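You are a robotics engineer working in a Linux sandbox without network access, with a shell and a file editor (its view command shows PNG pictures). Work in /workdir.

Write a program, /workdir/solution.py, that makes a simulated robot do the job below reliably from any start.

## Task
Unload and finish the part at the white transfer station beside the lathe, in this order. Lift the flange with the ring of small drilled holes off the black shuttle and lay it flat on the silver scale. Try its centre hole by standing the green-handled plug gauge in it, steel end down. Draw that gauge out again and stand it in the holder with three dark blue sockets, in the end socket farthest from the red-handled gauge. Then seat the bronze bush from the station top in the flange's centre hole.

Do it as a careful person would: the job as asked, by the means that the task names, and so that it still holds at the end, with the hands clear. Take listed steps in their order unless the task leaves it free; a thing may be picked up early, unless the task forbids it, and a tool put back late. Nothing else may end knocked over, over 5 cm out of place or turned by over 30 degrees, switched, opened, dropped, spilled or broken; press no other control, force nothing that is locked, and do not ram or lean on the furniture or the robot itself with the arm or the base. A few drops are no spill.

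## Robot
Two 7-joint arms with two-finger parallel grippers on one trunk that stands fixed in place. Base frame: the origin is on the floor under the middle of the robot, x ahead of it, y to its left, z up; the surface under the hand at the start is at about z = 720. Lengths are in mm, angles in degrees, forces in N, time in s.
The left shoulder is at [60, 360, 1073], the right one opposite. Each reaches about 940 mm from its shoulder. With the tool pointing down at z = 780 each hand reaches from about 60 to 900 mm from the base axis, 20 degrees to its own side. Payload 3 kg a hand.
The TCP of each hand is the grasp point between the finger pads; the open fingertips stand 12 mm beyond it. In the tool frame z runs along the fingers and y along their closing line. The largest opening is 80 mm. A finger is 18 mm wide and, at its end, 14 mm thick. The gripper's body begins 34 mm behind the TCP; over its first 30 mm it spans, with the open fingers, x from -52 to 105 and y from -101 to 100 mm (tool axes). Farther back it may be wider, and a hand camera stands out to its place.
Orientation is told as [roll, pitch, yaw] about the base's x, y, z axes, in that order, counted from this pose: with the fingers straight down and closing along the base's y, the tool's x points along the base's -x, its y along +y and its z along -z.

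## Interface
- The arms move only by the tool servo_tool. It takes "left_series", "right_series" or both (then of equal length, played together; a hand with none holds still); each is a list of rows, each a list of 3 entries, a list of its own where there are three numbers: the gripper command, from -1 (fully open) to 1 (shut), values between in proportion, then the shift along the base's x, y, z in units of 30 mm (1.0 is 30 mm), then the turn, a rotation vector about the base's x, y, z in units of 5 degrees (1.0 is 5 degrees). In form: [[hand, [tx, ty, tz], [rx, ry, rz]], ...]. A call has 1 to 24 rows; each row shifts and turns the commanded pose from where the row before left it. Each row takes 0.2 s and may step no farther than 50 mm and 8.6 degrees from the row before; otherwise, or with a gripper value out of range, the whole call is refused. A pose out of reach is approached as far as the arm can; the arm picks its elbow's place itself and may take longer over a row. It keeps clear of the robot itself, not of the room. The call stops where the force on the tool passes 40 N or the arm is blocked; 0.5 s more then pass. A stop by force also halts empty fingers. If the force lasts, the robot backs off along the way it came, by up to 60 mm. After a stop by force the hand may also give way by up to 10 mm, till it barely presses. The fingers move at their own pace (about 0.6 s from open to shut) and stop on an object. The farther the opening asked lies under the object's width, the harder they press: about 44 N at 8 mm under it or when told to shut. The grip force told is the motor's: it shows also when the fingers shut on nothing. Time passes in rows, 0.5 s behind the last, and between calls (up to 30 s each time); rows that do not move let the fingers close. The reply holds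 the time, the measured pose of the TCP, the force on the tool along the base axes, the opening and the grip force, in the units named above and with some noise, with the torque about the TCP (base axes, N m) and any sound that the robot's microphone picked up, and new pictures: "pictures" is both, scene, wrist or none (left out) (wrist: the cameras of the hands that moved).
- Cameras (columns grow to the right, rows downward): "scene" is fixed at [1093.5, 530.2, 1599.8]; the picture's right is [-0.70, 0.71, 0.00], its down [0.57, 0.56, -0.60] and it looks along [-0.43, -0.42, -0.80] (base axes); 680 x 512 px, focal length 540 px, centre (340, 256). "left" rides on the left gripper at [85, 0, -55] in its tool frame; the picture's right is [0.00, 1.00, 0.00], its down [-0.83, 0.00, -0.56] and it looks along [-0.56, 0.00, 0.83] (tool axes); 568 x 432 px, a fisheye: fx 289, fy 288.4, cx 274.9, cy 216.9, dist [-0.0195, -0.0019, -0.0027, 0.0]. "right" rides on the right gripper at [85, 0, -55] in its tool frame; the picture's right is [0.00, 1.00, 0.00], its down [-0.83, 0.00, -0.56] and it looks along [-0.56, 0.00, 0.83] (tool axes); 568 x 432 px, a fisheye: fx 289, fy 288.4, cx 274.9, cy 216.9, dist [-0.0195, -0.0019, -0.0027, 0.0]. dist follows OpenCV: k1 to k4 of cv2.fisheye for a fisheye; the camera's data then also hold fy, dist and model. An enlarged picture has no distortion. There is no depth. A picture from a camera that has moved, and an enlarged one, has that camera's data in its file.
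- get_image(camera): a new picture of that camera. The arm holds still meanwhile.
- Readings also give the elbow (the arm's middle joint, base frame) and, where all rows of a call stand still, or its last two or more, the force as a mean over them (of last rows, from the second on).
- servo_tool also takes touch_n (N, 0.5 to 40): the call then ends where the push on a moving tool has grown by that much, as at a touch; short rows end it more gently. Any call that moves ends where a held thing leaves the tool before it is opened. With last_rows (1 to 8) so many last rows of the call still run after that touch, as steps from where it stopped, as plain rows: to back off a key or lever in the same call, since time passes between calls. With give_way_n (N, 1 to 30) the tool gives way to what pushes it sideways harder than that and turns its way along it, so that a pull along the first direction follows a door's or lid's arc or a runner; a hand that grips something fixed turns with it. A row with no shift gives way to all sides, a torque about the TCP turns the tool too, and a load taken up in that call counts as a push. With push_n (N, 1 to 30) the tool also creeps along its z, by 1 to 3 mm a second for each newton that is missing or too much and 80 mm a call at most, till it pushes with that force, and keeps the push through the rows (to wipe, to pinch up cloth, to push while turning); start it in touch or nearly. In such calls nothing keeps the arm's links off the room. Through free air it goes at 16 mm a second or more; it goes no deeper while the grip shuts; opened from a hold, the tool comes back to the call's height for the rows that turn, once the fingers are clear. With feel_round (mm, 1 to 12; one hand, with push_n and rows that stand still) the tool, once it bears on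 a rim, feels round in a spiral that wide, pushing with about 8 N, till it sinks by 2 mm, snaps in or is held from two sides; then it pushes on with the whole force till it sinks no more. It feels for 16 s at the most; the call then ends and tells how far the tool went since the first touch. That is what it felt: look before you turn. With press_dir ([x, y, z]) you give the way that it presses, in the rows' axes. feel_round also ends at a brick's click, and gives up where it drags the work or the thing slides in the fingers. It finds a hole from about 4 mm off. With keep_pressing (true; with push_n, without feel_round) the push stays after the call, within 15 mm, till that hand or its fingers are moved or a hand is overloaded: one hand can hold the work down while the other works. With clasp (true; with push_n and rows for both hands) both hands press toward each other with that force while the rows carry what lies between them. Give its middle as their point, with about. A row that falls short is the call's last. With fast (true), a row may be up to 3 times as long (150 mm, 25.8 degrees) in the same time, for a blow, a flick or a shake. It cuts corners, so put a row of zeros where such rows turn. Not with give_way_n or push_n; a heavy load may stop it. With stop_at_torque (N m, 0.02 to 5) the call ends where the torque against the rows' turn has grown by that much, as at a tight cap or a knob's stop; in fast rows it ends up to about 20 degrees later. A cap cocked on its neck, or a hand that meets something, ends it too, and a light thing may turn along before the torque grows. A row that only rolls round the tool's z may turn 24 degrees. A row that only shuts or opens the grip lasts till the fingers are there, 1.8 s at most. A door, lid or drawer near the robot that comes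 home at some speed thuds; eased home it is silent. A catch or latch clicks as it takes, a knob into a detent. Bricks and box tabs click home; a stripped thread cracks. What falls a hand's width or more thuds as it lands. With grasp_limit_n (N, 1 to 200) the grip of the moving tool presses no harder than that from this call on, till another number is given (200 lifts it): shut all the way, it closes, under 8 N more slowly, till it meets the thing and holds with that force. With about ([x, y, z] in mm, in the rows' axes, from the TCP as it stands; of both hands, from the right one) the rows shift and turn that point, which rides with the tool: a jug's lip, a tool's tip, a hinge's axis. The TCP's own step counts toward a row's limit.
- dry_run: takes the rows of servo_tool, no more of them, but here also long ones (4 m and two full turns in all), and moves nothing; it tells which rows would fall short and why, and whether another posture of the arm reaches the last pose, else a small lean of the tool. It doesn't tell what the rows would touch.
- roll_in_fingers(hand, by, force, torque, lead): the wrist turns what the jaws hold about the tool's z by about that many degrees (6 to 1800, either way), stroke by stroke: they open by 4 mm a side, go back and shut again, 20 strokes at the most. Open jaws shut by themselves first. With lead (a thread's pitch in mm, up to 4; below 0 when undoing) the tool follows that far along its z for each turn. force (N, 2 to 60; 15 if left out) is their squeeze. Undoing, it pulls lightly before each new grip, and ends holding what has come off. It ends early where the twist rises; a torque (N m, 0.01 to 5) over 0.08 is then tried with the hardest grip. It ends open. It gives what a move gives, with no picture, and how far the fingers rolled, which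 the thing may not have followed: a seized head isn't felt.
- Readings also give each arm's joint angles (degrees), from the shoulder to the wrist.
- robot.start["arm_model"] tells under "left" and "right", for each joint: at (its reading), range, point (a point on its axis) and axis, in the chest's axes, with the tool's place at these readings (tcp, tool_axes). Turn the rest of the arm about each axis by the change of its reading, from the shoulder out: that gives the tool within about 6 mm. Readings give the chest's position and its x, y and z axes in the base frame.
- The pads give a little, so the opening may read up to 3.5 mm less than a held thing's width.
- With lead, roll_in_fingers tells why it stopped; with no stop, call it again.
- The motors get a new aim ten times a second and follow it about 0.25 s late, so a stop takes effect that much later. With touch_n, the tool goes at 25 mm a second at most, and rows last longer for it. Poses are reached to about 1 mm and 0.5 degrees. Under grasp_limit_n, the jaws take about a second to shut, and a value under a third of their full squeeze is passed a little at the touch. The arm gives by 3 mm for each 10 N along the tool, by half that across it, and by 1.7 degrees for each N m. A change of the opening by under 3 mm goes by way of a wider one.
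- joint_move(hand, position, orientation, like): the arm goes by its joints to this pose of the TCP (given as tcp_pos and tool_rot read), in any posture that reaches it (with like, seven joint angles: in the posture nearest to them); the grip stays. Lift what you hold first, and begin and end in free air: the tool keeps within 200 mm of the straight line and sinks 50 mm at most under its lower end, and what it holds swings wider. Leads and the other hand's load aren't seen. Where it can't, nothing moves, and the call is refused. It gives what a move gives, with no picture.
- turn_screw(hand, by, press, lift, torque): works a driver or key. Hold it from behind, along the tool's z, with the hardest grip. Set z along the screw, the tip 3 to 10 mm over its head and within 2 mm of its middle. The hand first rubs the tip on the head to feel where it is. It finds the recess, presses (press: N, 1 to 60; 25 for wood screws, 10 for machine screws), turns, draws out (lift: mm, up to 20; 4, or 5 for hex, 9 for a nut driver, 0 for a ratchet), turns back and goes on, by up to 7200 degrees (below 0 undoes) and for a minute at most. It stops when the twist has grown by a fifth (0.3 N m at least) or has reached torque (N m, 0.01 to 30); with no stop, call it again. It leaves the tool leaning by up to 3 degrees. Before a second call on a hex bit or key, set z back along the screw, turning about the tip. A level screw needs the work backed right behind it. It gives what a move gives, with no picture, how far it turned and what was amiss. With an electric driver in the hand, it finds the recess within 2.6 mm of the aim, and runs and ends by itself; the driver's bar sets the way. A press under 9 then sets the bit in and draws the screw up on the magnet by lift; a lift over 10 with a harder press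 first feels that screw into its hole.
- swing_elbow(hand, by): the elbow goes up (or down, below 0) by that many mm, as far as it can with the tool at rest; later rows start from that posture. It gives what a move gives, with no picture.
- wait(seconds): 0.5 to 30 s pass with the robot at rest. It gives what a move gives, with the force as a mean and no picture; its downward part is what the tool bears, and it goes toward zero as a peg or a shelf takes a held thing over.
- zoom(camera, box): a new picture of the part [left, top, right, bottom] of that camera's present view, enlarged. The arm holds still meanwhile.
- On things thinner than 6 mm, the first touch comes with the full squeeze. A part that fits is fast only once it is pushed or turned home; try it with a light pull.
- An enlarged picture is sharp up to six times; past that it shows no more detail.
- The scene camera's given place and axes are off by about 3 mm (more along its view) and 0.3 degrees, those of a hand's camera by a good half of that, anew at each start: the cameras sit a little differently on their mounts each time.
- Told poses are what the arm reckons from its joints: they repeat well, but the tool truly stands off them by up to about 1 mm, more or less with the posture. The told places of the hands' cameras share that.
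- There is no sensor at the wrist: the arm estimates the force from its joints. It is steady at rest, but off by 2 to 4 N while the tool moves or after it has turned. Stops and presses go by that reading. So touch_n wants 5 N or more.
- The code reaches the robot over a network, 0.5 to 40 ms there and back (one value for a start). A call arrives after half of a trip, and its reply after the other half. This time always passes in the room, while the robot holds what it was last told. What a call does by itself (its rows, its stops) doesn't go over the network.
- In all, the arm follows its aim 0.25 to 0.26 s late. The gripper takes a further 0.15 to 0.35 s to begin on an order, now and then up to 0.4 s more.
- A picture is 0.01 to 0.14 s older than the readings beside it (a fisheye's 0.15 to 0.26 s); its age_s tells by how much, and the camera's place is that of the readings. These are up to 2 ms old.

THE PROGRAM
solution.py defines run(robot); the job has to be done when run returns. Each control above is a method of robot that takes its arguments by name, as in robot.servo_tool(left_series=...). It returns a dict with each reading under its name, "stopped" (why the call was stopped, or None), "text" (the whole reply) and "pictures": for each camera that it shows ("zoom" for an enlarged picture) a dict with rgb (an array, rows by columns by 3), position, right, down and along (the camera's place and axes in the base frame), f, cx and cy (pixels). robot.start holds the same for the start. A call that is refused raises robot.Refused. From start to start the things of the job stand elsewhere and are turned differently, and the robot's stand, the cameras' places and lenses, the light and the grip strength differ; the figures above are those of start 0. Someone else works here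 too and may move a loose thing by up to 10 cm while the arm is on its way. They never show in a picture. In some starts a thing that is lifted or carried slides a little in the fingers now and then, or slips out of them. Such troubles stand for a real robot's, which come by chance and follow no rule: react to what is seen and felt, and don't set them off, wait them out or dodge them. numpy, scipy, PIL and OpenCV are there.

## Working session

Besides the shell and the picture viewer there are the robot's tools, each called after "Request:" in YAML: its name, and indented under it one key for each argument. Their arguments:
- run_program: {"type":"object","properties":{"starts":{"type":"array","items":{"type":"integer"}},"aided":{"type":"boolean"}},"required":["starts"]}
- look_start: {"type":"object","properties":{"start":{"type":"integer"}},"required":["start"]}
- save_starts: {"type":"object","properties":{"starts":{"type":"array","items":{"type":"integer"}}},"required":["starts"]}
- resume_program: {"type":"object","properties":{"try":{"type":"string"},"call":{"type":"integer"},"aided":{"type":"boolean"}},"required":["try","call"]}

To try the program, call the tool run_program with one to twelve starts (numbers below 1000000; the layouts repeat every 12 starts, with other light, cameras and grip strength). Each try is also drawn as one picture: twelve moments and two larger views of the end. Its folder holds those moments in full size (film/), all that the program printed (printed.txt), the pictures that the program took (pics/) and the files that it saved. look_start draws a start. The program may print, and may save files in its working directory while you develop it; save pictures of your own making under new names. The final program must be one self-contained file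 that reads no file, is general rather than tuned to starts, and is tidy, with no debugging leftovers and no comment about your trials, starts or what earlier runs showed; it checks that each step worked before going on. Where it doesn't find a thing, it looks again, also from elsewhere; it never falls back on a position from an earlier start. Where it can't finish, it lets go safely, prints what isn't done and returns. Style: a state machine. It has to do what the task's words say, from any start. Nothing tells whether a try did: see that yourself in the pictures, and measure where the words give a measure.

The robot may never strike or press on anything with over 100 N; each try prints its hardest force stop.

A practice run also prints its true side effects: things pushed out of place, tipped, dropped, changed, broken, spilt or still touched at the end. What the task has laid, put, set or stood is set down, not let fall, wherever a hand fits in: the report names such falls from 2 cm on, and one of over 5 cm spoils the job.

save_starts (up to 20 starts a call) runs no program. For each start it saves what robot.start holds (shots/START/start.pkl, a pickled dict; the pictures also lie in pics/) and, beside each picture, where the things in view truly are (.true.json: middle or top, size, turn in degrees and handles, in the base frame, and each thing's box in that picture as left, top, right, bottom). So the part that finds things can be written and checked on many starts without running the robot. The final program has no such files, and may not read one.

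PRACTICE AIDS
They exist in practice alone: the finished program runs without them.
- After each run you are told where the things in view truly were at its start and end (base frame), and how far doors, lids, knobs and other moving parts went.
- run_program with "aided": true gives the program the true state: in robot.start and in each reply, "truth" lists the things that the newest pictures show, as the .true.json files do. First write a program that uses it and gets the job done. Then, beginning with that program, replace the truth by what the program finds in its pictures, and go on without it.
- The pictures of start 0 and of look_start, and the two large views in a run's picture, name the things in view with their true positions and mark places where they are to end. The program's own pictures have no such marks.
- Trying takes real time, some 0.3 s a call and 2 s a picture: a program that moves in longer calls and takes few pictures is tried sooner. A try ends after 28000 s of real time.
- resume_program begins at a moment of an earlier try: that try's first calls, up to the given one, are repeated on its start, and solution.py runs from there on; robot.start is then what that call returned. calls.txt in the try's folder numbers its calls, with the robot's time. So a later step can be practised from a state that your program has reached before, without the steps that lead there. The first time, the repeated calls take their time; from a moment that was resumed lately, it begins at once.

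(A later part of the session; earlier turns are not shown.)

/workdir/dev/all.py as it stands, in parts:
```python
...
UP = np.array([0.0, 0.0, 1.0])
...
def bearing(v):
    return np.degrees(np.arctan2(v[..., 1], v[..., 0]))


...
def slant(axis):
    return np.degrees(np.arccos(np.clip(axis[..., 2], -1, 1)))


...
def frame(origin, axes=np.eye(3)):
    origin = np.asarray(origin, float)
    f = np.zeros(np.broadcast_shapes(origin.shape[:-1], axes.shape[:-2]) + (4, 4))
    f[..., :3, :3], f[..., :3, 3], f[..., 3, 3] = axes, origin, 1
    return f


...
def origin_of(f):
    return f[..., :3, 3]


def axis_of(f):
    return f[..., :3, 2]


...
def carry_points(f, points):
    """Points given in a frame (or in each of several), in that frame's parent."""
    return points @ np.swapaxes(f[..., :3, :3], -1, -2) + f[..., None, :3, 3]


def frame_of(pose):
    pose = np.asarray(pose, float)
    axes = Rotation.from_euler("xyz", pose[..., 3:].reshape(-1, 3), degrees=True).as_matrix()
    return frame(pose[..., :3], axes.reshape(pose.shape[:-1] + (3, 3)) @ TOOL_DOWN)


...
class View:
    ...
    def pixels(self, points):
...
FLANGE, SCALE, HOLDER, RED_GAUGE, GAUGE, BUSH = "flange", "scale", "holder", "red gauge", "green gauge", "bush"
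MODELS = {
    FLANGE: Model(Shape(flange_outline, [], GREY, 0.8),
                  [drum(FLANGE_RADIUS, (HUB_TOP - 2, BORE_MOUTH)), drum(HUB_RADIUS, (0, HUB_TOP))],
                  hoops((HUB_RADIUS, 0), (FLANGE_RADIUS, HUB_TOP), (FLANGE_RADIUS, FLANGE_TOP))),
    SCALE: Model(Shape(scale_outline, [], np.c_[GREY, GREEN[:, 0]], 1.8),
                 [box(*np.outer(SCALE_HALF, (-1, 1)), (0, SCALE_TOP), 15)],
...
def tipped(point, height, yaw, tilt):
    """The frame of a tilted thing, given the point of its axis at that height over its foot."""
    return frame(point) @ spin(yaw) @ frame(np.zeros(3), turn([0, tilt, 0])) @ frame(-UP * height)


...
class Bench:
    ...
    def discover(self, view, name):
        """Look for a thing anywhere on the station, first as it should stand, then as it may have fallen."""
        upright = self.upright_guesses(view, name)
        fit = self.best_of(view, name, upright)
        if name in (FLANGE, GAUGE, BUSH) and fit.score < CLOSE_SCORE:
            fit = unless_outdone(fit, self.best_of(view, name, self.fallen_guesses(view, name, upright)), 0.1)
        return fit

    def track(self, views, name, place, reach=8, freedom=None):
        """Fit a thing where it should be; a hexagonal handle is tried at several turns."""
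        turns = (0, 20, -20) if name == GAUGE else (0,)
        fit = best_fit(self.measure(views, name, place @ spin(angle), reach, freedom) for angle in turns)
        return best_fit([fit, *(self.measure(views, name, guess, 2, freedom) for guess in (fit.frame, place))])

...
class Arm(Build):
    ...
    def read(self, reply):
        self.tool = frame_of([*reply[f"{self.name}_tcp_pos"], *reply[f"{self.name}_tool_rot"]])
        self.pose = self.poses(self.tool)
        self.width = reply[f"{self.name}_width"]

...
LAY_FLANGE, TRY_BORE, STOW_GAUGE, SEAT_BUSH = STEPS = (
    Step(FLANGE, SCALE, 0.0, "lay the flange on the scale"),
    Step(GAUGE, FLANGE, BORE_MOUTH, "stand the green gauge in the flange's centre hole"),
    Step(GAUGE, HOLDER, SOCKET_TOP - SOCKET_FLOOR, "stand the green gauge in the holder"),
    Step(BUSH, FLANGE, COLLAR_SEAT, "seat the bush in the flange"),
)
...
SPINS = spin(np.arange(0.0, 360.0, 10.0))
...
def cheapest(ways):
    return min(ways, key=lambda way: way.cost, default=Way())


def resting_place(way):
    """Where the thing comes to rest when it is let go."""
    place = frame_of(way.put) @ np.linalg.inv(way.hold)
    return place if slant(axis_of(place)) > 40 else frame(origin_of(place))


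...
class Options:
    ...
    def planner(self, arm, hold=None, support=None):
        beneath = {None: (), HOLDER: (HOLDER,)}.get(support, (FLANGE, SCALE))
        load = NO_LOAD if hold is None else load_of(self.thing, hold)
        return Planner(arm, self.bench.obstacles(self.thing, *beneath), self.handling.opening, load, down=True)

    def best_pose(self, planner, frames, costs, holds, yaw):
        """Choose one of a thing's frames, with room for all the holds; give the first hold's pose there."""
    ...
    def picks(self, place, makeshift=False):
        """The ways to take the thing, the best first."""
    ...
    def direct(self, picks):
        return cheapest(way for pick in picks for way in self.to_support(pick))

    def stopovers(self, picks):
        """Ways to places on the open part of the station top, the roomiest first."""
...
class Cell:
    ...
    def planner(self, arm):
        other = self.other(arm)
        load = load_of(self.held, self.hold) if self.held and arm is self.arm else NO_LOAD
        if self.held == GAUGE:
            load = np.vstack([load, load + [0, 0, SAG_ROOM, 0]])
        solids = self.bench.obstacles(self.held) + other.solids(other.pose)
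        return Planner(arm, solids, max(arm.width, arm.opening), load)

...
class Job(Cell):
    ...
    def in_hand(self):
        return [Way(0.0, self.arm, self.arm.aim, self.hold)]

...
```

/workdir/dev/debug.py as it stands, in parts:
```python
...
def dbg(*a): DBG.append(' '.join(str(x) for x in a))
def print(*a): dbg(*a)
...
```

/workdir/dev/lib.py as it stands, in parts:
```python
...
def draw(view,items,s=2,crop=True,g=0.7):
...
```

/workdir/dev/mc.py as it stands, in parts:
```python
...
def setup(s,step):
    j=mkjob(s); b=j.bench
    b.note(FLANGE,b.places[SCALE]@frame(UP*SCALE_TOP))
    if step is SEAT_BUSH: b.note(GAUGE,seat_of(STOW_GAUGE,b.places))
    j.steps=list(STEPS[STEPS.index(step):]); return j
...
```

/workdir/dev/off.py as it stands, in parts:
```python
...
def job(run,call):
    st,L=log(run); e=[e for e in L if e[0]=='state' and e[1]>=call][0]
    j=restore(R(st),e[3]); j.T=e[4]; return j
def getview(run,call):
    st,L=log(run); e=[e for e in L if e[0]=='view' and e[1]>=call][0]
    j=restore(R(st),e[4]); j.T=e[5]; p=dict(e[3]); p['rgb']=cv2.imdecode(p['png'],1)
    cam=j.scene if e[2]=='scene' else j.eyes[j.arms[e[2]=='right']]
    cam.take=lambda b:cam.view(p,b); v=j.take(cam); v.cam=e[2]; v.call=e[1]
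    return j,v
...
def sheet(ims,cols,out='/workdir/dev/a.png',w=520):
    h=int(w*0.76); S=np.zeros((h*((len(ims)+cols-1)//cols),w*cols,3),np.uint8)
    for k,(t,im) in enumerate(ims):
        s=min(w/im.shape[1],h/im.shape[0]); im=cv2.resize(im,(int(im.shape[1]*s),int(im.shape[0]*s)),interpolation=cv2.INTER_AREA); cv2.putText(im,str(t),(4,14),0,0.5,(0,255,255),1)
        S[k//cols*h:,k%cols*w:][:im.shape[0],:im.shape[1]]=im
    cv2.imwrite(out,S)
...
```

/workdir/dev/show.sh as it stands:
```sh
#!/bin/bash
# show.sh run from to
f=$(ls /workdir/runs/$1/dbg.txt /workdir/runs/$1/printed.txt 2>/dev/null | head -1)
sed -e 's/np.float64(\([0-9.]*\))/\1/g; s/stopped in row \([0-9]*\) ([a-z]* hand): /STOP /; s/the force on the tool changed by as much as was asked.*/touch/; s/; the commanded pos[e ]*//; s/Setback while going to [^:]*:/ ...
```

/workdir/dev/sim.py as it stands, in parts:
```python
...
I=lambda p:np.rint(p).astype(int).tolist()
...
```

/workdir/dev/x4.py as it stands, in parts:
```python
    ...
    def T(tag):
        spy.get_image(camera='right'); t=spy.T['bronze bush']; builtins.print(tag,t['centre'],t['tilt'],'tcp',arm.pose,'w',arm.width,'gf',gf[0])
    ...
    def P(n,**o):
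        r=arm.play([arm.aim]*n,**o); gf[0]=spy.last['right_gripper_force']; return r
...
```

```bash
cd /workdir/dev; cat sim.py; cat mc2.py | head -40; cat rep.py
```

```text
"""kinematic rehearsal of the planner on true layouts (no pictures)"""
from lib import *
import lib
np.set_printoptions(precision=0)
class R:
    Refused=KeyError
    def __init__(s,st): s.start=st
def mkjob(s):
    j=Job(R(start(s))); j.bench.station=sframe(s); T=truth2(s)
    if s==10:
        T['gauge holder']=dict(name='',centre=[328,-8,736.5],yaw=-90,tilt=0,size=[0,0,33]); T['red plug gauge']=dict(name='',centre=[328,-66,785.5],yaw=0,tilt=0,size=[0,0,115])
    for n in MODELS: j.bench.note(n,tframe(T[NAMES[n]]))
    return j
def play(self,poses,**k):
    self.aim=self.pose=poses[-1]; self.tool=frame_of(self.pose); lib.ROWS+=len(poses)
Arm.play=play; Cell.glance=lambda *a:None; Cell.check_grip=lambda s:None; lib.ROWS=0
r0=Planner.route
VERB=True
def route(self,a,b):
    t=time.time(); r=r0(self,a,b)
    if VERB and (not r or time.time()-t>2): print('        route',self.build.name,r and ' '.join(str(np.rint(c).astype(int).tolist()) for c in r),'room %.0f'%min(self.room(self.line(a,b)).min() for a,b in zip(r,r[1:])) if r else '','(%.1fs)'%(time.time()-t))
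    return r
Planner.route=route
I=lambda p:np.rint(p).astype(int).tolist()
def rehearse(j):
    middle = carry_points(j.bench.station, np.array([[-260.0, -100.0, 0.0]]))[0]
    j.engage(j.nearer_arm(middle)); j.look_over(middle, bearing(j.bench.station[:3, 0]) - 90 * j.arm.side)
    again=0
    for _ in range(12):
        if not j.steps: return
        th=j.step.thing; t=time.time(); j.choose_way(); p=j.way; t=time.time()-t; a=j.arm
        rest=frame_of(p.put)@np.linalg.inv(p.hold); off=apart(origin_of(rest),origin_of(j.bench.places[SCALE]))
        if VERB: print('  ',th[:6],a.name,'hold',I(pose_of(p.hold)[[1,4]]),'pick',I(p.pick),'put',I(p.put),p.side,'slack',I(a.posture(np.array([p.pick,p.put])).slack),'cost %.0f'%(p.cost),'SPOT' if p.support is None else '','off %.0f'%off if th==FLANGE else '','%.1fs'%t)
        a.width=a.opening=HANDLING[th].opening
        if apart(a.pose,p.pick)>60: j.look_over(origin_of(j.bench.places[th]),p.pick[5])
        j.travel(a,raised(p.pick,HOVER)); j.held,j.hold=th,p.hold; j.bench.forget(th,p.pick[:3]); a.opening=0; a.width=HANDLING[th].widths[1]-4
        a.play([raised(p.pick,LIFT)]); j.travel(a,raised(p.put,LIFT)); j.held=None; j.bench.note(th,rest if slant(axis_of(rest))>30 else frame(origin_of(rest))); a.width=a.opening=HANDLING[th].opening
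        if p.support is None: continue
        if th==FLANGE and not again:
            again=1
            if j.can_centre(): continue
        j.steps.pop(0)
    raise Setback('loop')
if __name__=='__main__':
    for s in map(int,sys.argv[1:]):
        print('layout',s); lib.ROWS=0
        try: rehearse(mkjob(s))
        except Setback as e: print('   SETBACK',e)
from mc import *
D=pickle.load(open('falls.pkl','rb')); J={}; res=[]; t=time.time()
for s,k,P in D:
    if (s,k) not in J: J={(s,k):setup(s,STEPS[k])}
    j=J[s,k]; j.bench.note(j.step.thing,P); picks=j.options.picks(P); w=Way(0.0) if picks else Way(); picks=picks or j.options.picks(P,True)
    res.append((s,k,len(picks),w.cost,np.linalg.inv(j.bench.station)@P))
for th,ks in(('gauge',(1,2)),('bush',(3,))):
    r=[x for x in res if x[1] in ks]; print(th,len(r),'pickable',sum(x[2]>0 for x in r),'direct',sum(x[3]<1e9 for x in r))
print((time.time()-t)/len(D))
im=np.full((620,820,3),255,np.uint8); px=lambda p:(int(p[0]+570),int(220-p[1]))
for so in STATION_FLOORS+STATION_SOLIDS:
    o=origin_of(so.frame); cv2.rectangle(im,px(o-so.half),px(o+so.half),(120,120,120),1)
for i,(s,k,n,c,P) in enumerate(res):
    col=(0,160,0) if c<1e9 else (255,120,0) if n else (0,0,255); a,b=carry_points(P,np.array([[0,0,0],[0,0,115 if k<3 else 28.]]))
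    cv2.line(im,px(a),px(b),col,1 if k<3 else 3); cv2.circle(im,px(a),4,col,-1)
    if not n: cv2.putText(im,str(i),px(a),0,0.4,(0,0,0))
cv2.imwrite('a.png',im)
import glob,re
def rep(n,*pairs):
    p=glob.glob(f'/workdir/dev/src/{n}_*.py')[0]; s=open(p).read()
    for a,b in zip(pairs[::2],pairs[1::2]):
        if s.count(a)==1: s=s.replace(a,b); continue
        m=list(re.finditer(' +'.join(map(re.escape,re.split(' +',a))),s))
        if len(m)==1: s=s[:m[0].start()]+b+s[m[0].end():]
        else: print('MISS',len(m),repr(a[:90]))
    open(p,'w').write(s)
def between(n,a,b,new):
    """replace from marker a up to (not including) marker b"""
    p=glob.glob(f'/workdir/dev/src/{n}_*.py')[0]; s=open(p).read(); i=s.index(a); k=s.index(b,i+1) if b else len(s)
    open(p,'w').write(s[:i]+new+s[k:])
```

```bash
cd /workdir/dev; cat mc.py | head -30; cat > t41.py <<'E'
from mc import *
for s in range(12):
    j=setup(s,SEAT_BUSH); o=j.options; P=j.bench.places[BUSH]; loc=origin_of(np.linalg.inv(j.bench.station)@P)
    line='%2d at %s '%(s,I(loc[:2]))
    for arm in j.arms:
        line+=' '+arm.name[0]+':'
        for p in (-20,-12,0,10,20,28,35):
            hold=frame_of([0,0,17,0,p,0]); pose,c=o.best_pose(o.planner(arm),P@SPINS,0,[hold],0)
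            line+=' %3s'%('%.0f'%c if c<1e9 else '-')
    print(line)
E
python3 t41.py
```

```text
"""Monte Carlo of fallen things: rest poses"""
from sim import *
import sim
sim.VERB=False
def setup(s,step):
    j=mkjob(s); b=j.bench
    b.note(FLANGE,b.places[SCALE]@frame(UP*SCALE_TOP))
    if step is SEAT_BUSH: b.note(GAUGE,seat_of(STOW_GAUGE,b.places))
    j.steps=list(STEPS[STEPS.index(step):]); return j
def fall(j,rng):
    b=j.bench; th=j.step.thing; hull=MODELS[th].hull
    solids=b.fixed(STATION_FLOORS)+b.solids(th)+placed([drum(90,(24,32))],b.places[FLANGE])
    gap=lambda P:np.min([s.distance(carry_points(P,hull)).min(axis=-1) for s in solids],axis=0)
    a=origin_of(b.places[th]) if j.step is not STOW_GAUGE else origin_of(b.places[FLANGE]); c=origin_of(seat_of(j.step,b.places))
    com=30 if th==GAUGE else 15; t0=94 if th==GAUGE else 83
    while 1:
        p=a+rng.uniform()*(c-a)+rng.normal(0,20 if th==GAUGE else 35,3); yaw=rng.uniform(0,360)
        zs=np.arange(734.,800,1.5); best=None
        for tilt in ([94,88,82,76,70,62,54,100,108] if th==GAUGE else [83]):
            P=frame(np.outer(zs,UP))@tipped(np.r_[p[:2],0],com,yaw,tilt); g=gap(P)>-1.2
            if not g[-1]: continue
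            k=len(zs)-np.argmin(g[::-1]) if not g.all() else 0
            if best is None or k<best[0]: best=k,P[k],tilt
        if best is None or best[0]>8: continue
        P=best[1]
        if best[2]==t0:
            d=heading(yaw+rng.choice([-90,90])); 
            for _ in range(int(rng.exponential(15 if th==GAUGE else 40)/2)):
                Q=frame(2*d)@P
                if gap(Q)<-1.3: break
 0 at [-442, -355]  l:   -   -   -   -   -   -   - r:   4   -   -   -   7   2   1
 1 at [-403, -157]  l:  25  21  29   -  24  27  25 r:  27  23   -   -  24  27  25
 2 at [-405, -160]  l:  27  37   -   -   -   -  23 r:  29  38   -   -   -   -  23
 3 at [-396, -343]  l:   -   -   -   -   -   -   - r:  13   -   -   -  27  14   3
 4 at [-346, -107]  l:   -   -   -   -   -   -   - r:  11  27   -   -  10  20   -
 5 at [-487, -349]  l:   -   -   -   -   -   -   - r:   7  30   -   -  16   3   2
 6 at [-357, -198]  l:  21  19   -   -   -   -   - r:  24  19   -   -   -   -   -
 7 at [-497, 34]  l:   -  29   -  16  17  18  24 r:   -  21   -  10  14  21  24
 8 at [-450, -345]  l:   5  17   -   -   4   3   3 r:  21   -   -   -  24   4   3
 9 at [-397, -160]  l:   -  19  16  29  22  23  20 r:   -   -  30   -  22  23  20
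10 at [-241, -355]  l:   -   -   -   -   -   -   - r:  17   -   -  28  22   4   1
11 at [-403, -316]  l:  25   -   -   -   -   -   - r:   -   -   -   -   -   -   -
```

```bash
cd /workdir/dev; cat > t42.py <<'E'
from off import *
ims=[]
for run,c in (('017_start44',197),('017_start44',209),('017_start44',232),('017_start44',236)):
    j,v=getview(run,c); P=j.bench.places[BUSH]; t=j.T['bronze bush']
    P=frame(np.array(t['centre'])-carry_points(P,UP[None]*14)[0])@P
    P=tipped(np.array(t['centre'])-[0,0,.8],14,bearing(axis_of(P)),83)
    f=j.bench.track([v],BUSH,P,5); print(c,f.score,carry_points(f.frame,UP[None]*14)[0],t['centre'],slant(axis_of(f.frame)))
    ims.append((c,draw(v,[(MODELS[BUSH].shape,f.frame)],1,False)))
for run,c in (('017_start37',261),('017_start42',235)):
    j,v=getview(run,c); ims.append((v.call,draw(v,[],1,False)))
sheet(ims,3)
E
python3 t42.py; grep -n "no hand" ../runs/017_start42/dbg.txt | head -1; sed -n 186,204p ../runs/017_start42/dbg.txt | cut -c1-170
```

```text
197 0.5980916403476394 [ 349.5 -210.1  736.3] [351.0, -211.0, 737.0] 83.05350289990606
209 0.6429749344807807 [ 350.  -209.8  736.3] [351.0, -211.0, 737.0] 83.0044290014702
232 0.6123378342647453 [ 350.4 -210.3  736.2] [351.0, -211.0, 737.0] 83.00093179446642
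236 0.632455443638543 [ 349.8 -209.8  736.3] [351.0, -211.0, 737.0] 83.06900299167005
204:Setback while going to seat the bush in the flange: no hand can take the bush there.
      #219 left touch_n=10.0 [717.4  29.8 751.1  -0.1  20.1  49.7] F [-1.2  0.2 -0.5] w 51.9  
== #220 t=348 cpu=52 lift [bush -> flange] left at [717.2  29.6 750.7  -0.2  20.1  50. ] w 34.9
      #221 left  [717.4  29.5 795.5  -0.2  20.1  50. ] F [0.7 2.5 1.3] w 0.0 stopped in row 13 (left hand): the held thing left the tool; the commanded pose is now the me
Setback while going to seat the bush in the flange: the bush is not in the fingers.
== #221 t=351 cpu=52 recover [bush -> flange] left at [717.4  29.5 795.5  -0.2  20.1  50. ] w 0.0
== #222 t=353 cpu=52 locate [bush -> flange] left at [717.5  29.5 795.5  -0.2  20.1  50. ] w 52.2
    review #223: bush [764.1  49.  734.7] tilt 180.0 err [ 2.1 -0.   0.7] true tilt 180 g2.1
    way left hold [ 0.  6. 15.] pick [764, 49, 743, 0, -15, 30] put [696, 43, 745, 0, 52, 50] None 0 cost 236 of 5 (3.0s)
    way left hold [ 0.  6. 15.] pick [764, 49, 743, 0, -15, 30] put [696, 43, 745, 0, 52, 50] None 0 cost 236 of 5 (2.5s)
== #223 t=353 cpu=59 approach [bush -> flange] left at [717.5  29.5 795.5  -0.2  20.1  50. ] w 52.2
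    route left [764, 49, 788, 0, -15, 30] room 17 (0.0s)
    inspect #226 bush [762.2  49.7 734.7] tilt 180.0 err [0.2 0.7 0.7] true tilt 180 [0.89]
== #226 t=363 cpu=59 grip [bush -> flange] left at [763.8  48.6 787.6   0.1 -14.9  29.9] w 52.2
      #230 left touch_n=10.0 [762.2  49.8 742.    0.1 -14.9  29.9] F [ 0.6  0.1 -0.6] w 52.2  
== #231 t=370 cpu=59 lift [bush -> flange] left at [762.3  49.8 742.   -0.3 -15.   30. ] w 29.7
    hold #235 [ -1.9  -0.7   6.9 179.9  13.9 180. ] bush [760.6  49.9 789.2] tilt 178.9 err [-1.4 -0.1  0.2] true tilt 180 [0.7, 0.75]
== #235 t=375 cpu=60 carry [bush -> flange] left at [762.5  50.2 796.3  -0.4 -15.   30. ] w 29.5
    way cost inf of 1 (0.9s)
Setback while going to seat the bush in the flange: no hand can take the bush there.
```

View /workdir/dev/a.png

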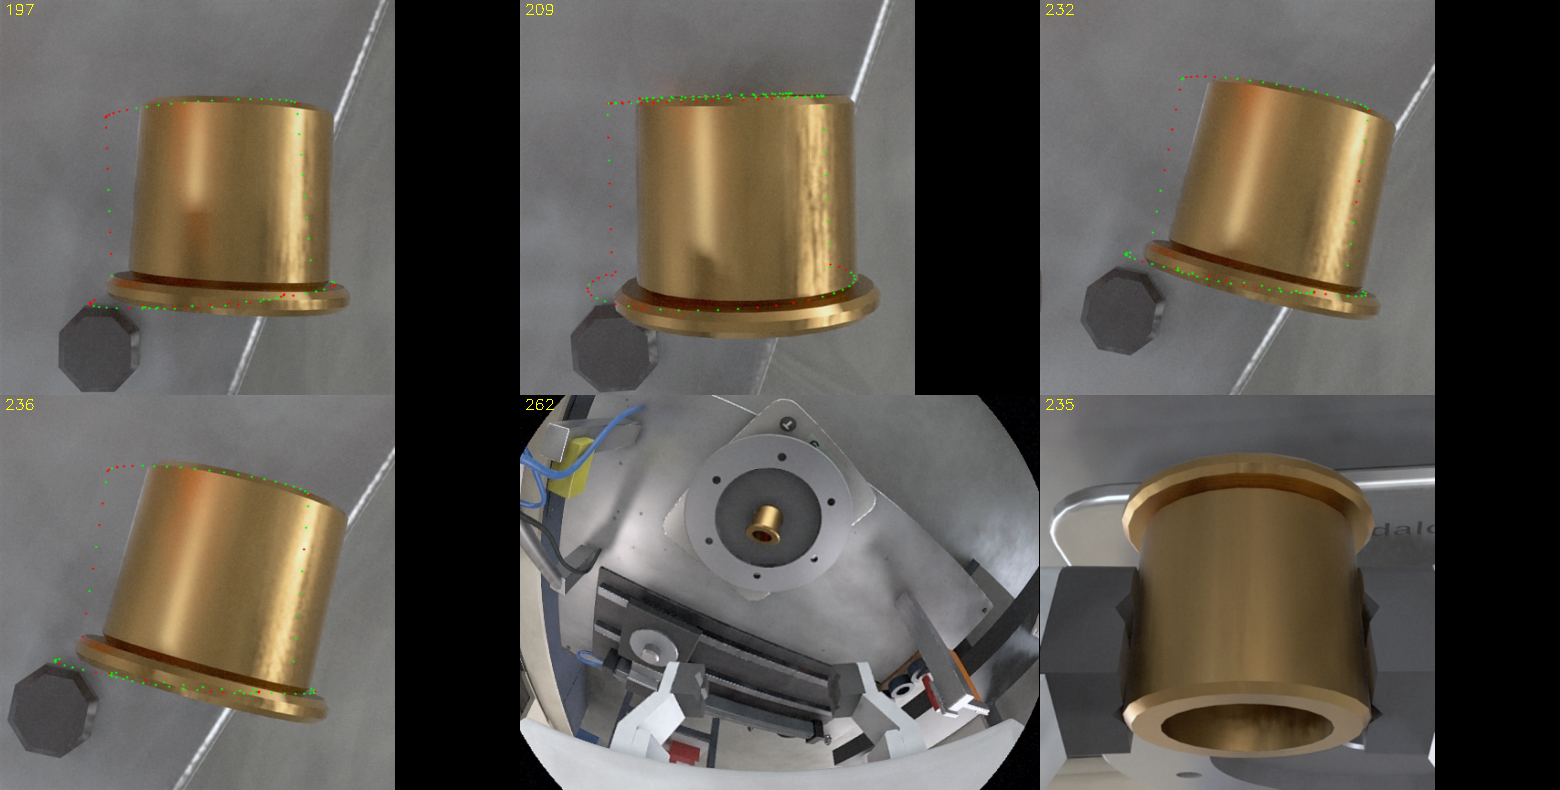

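```bash
cd /workdir/dev; cat > t43.py <<'E'
from off import *
j=job('017_start42',235); o=j.options; picks=j.in_hand()
for way,spot in o.stopovers(picks):
    r=resting_place(way)
    print(np.rint(way.put),round(way.cost),round(slant(axis_of(r))),cheapest(o.picks(r)).cost,o.direct(o.picks(spot)).cost)
E
python3 t43.py; bash show.sh 017_start40 | grep -B6 -A3 "is not where it was seen" | cut -c1-170 | head -70
```

```text
== #106 t=175 cpu=29 locate [G -> holder] right at [625.7 -551. 903.9 0.1 19.8 18.7] w 44.5
 review #107: G [606.1 -555.3 794.5] tilt 0.0 err [-13.9 -12.3 -26.5] tt 0 g1.7
 way right hold [0. 92. 20.] pick [606, -555, 829, 0, 20, 17] put [311, -364, 820, 0, 20, 10] holder 0 cost 3 of 7 (0.1s)
 way right hold [0. 92. 20.] pick [606, -555, 829, 0, 20, 17] put [311, -364, 820, 0, 20, 10] holder 0 cost 3 of 7 (0.1s)
== #107 t=175 cpu=31 approach [G -> holder] right at [625.7 -551. 903.9 0.1 19.8 18.7] w 44.5
 review #109: now missing {'G'}
SETBACK the G is not where it was seen.
== #110 t=179 cpu=33 recover [G -> holder] right at [605.2 -554.8 872.8 0.1 19.9 17.7] w 44.5
== #111 t=182 cpu=33 locate [G -> holder] right at [605.2 -554.7 872.8 0.1 19.9 17.7] w 44.5
 review #112: G [606. -555.2 794.5] tilt 0.0 err [-14. -12.2 -26.5] tt 0 g1.7
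 way right hold [0. 92. 20.] pick [606, -555, 829, 0, 20, 24] put [311, -364, 820, 0, 20, 10] holder 0 cost 3 of 7 (0.1s)
 way right hold [0. 92. 20.] pick [606, -555, 829, 0, 20, 24] put [311, -364, 820, 0, 20, 10] holder 0 cost 3 of 7 (0.1s)
== #112 t=182 cpu=34 approach [G -> holder] right at [605.2 -554.7 872.8 0.1 19.9 17.7] w 44.5
 review #114: now missing {'G'}
SETBACK the G is not where it was seen.
== #115 t=185 cpu=37 recover [G -> holder] right at [605.4 -554.8 873.3 0.2 19.9 24.4] w 44.5
== #116 t=189 cpu=37 locate [G -> holder] right at [605.4 -554.8 873.3 0.2 19.9 24.4] w 44.5
 review #117: G [606.1 -555.3 794.5] tilt 0.0 err [-13.9 -12.3 -26.5] tt 0 g1.7
 way right hold [0. 92. 20.] pick [606, -555, 829, 0, 20, 23] put [311, -364, 820, 0, 20, 10] holder 0 cost 3 of 7 (0.1s)
 way right hold [0. 92. 20.] pick [606, -555, 829, 0, 20, 23] put [311, -364, 820, 0, 20, 10] holder 0 cost 3 of 7 (0.1s)
== #117 t=189 cpu=38 approach [G -> holder] right at [605.4 -554.8 873.3 0.2 19.9 24.4] w 44.5
 review #119: now missing {'G'}
SETBACK the G is not where it was seen.
== #120 t=191 cpu=40 recover [G -> holder] right at [605.4 -554.9 873.3 0.2 19.9 23.9] w 44.5
== #121 t=194 cpu=40 locate [G -> holder] right at [605.4 -554.9 873.3 0.2 19.9 23.9] w 44.5
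 review #122: G [606.1 -555.3 794.5] tilt 0.0 err [-13.9 -12.3 -26.5] tt 0 g1.7
 way right hold [0. 92. 20.] pick [606, -555, 829, 0, 20, 23] put [311, -364, 820, 0, 20, 10] holder 0 cost 3 of 7 (0.1s)
 way right hold [0. 92. 20.] pick [606, -555, 829, 0, 20, 23] put [311, -364, 820, 0, 20, 10] holder 0 cost 3 of 7 (0.1s)
== #122 t=194 cpu=41 approach [G -> holder] right at [605.4 -554.9 873.3 0.2 19.9 23.9] w 44.5
 review #124: now missing {'G'}
SETBACK the G is not where it was seen.
== #125 t=196 cpu=43 recover [G -> holder] right at [605.4 -554.9 873.3 0.2 19.9 23.9] w 44.5
== #126 t=200 cpu=43 locate [G -> holder] right at [605.4 -554.9 873.3 0.2 19.9 23.9] w 44.5
 review #127: G [606.1 -555.2 794.5] tilt 0.0 err [-13.9 -12.2 -26.5] tt 0 g1.7
 way right hold [0. 92. 20.] pick [606, -555, 829, 0, 20, 22] put [311, -364, 820, 0, 20, 10] holder 0 cost 3 of 7 (0.1s)
 way right hold [0. 92. 20.] pick [606, -555, 829, 0, 20, 22] put [311, -364, 820, 0, 20, 10] holder 0 cost 3 of 7 (0.1s)
== #127 t=200 cpu=44 approach [G -> holder] right at [605.4 -554.9 873.3 0.2 19.9 23.9] w 44.5
 review #129: now missing {'G'}
SETBACK the G is not where it was seen.
== #130 t=202 cpu=45 recover [G -> holder] right at [605.5 -554.8 873.3 0.2 19.9 22.1] w 44.5
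== #131 t=205 cpu=45 locate [G -> holder] right at [605.5 -554.8 873.3 0.2 19.9 22.1] w 44.5
 review #132: G [606.2 -555.2 794.5] tilt 0.0 err [-13.8 -12.2 -26.5] tt 0 g1.7
 way right hold [0. 92. 20.] pick [606, -555, 829, 0, 20, 24] put [311, -364, 820, 0, 20, 10] holder 0 cost 3 of 7 (0.1s)
 way right hold [0. 92. 20.] pick [606, -555, 829, 0, 20, 24] put [311, -364, 820, 0, 20, 10] holder 0 cost 3 of 7 (0.1s)
== #132 t=205 cpu=46 approach [G -> holder] right at [605.5 -554.8 873.3 0.2 19.9 22.1] w 44.5
 review #134: now missing {'G'}
SETBACK the G is not where it was seen.
== #135 t=207 cpu=48 recover [G -> holder] right at [605.5 -554.8 873.4 0.2 19.9 24.4] w 44.5
== #136 t=210 cpu=48 locate [G -> holder] right at [605.5 -554.8 873.3 0.2 19.9 24.4] w 44.5
 review #137: G [606.1 -555.3 794.5] tilt 0.0 err [-13.9 -12.3 -26.5] tt 0 g1.7
 way right hold [0. 92. 20.] pick [606, -555, 829, 0, 20, 25] put [311, -364, 820, 0, 20, 10] holder 0 cost 3 of 7 (0.1s)
 way right hold [0. 92. 20.] pick [606, -555, 829, 0, 20, 25] put [311, -364, 820, 0, 20, 10] holder 0 cost 3 of 7 (0.1s)
== #137 t=210 cpu=49 approach [G -> holder] right at [605.5 -554.8 873.3 0.2 19.9 24.4] w 44.5
 review #139: now missing {'G'}
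SETBACK the G is not where it was seen.
== #140 t=212 cpu=50 recover [G -> holder] right at [605.4 -554.7 873.4 0.2 19.9 25.4] w 44.5
== #141 t=215 cpu=50 locate [G -> holder] right at [605.4 -554.8 873.3 0.2 19.9 25.4] w 44.5
 review #142: G [606.2 -555.3 794.5] tilt 0.0 err [-13.8 -12.3 -26.5] tt 0 g1.7
 way right hold [0. 92. 20.] pick [606, -555, 829, 0, 20, 27] put [311, -364, 820, 0, 20, 10] holder 0 cost 3 of 7 (0.1s)
 way right hold [0. 92. 20.] pick [606, -555, 829, 0, 20, 27] put [311, -364, 820, 0, 20, 10] holder 0 cost 3 of 7 (0.1s)
== #142 t=215 cpu=52 approach [G -> holder] right at [605.4 -554.8 873.3 0.2 19.9 25.4] w 44.5
 review #144: now missing {'G'}
SETBACK the G is not where it was seen.
== #145 t=217 cpu=55 recover [G -> holder] right at [605.4 -554.8 873.3 0.2 19.9 26.7] w 44.5
== #146 t=222 cpu=55 locate [G -> holder] right at [605.3 -554.9 873.3 0.2 19.9 26.7] w 44.5
 review #147: G [606.1 -555.3 794.5] tilt 0.0 err [-13.9 -12.3 -26.5] tt 0 g1.7
 way right hold [0. 92. 28.] pick [606, -555, 829, 0, 28, 30] put [311, -364, 820, 0, 28, 30] holder 0 cost 3 of 7 (0.1s)
 way right hold [0. 92. 28.] pick [606, -555, 829, 0, 28, 30] put [311, -364, 820, 0, 28, 30] holder 0 cost 3 of 7 (0.1s)
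== #147 t=222 cpu=56 approach [G -> holder] right at [605.3 -554.9 873.3 0.2 19.9 26.7] w 44.5
 review #149: now missing {'G'}
```

```bash
cd /workdir/dev; grep "review.*: bush" ../runs/017_start44/dbg.txt | tail -8 | cut -c1-120; cat > t42.py <<'E'
from off import *
import re
ims=[]
L=[('017_start37',268),('017_start37',301)]+[('017_start44',int(m.group(1))) for m in re.finditer(r'review #(\d+): bush',open('/workdir/runs/017_start44/dbg.txt').read()) if int(m.group(1))>260][:4]
for run,c in L:
    j,v=getview(run,c); f=j.bench.discover(v,BUSH); print(c,f.score,origin_of(f.frame))
    if f.score:
        sp=np.rint(v.pixels(carry_points(f.frame,MODELS[BUSH].spots))).astype(int); print(np.percentile(v.hsv[sp[:,1],sp[:,0]],(10,50,90),axis=0).T.ravel())
    ims.append((c,draw(v,[(MODELS[BUSH].shape,f.frame)],2,False)))
sheet(ims,3)
E
python3 t42.py
```

```text
    review #245: bush [ 346.8 -209.1  734. ] tilt 0.0 err [3.8 2.9 0. ] true tilt 0 g2.3
    review #250: bush [ 342.5 -211.8  734. ] tilt 0.0 err [-0.5  0.2  0. ] true tilt 0 g1.1
    review #335: bush [342.  127.3 736.4] tilt 83.8 err [274.  866.3 719.4] true tilt 83 g1.1
    review #346: bush [383.5 127.7 736.4] tilt 83.9 err [315.5 866.7 719.4] true tilt 83 g1.2
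    review #353: bush [383.8 120.1 736.2] tilt 83.0 err [315.8 859.1 719.2] true tilt 83 g1.0
    review #396: bush [381.5 126.6 736.4] tilt 83.8 err [313.5 865.6 719.4] true tilt 83 g1.1
    review #439: bush [381.2 127.5 736.4] tilt 83.7 err [313.2 866.5 719.4] true tilt 83 g1.1
    review #450: bush [380.2 125.1 736.4] tilt 83.8 err [312.2 864.1 719.4] true tilt 83 g1.0
268 0.654486847245892 [366.3  -8.7 734.9]
[ 11.   25.3 229.7   0.2   0.3   0.5   0.1   0.2   0.2]
301 0.9852941176470589 [353.7  -8.  734.9]
[ 25.3 222.3 236.3   0.2   0.3   0.4   0.1   0.2   0.3]
335 0.5850135593362795 [355.9 126.9 734.9]
[ 22.3  28.9 219.7   0.3   0.4   0.5   0.1   0.2   0.3]
346 0.627053214882341 [397.4 127.5 734.9]
[ 25.5  28.3 238.6   0.3   0.4   0.6   0.1   0.2   0.2]
353 0.6178018690964455 [383.7 106.2 734.5]
[ 25.6  27.8 217.6   0.2   0.3   0.5   0.1   0.2   0.3]
396 0.7673770862383816 [367.6 126.1 734.9]
[ 23.5  29.8 218.1   0.3   0.4   0.5   0.1   0.2   0.3]
```

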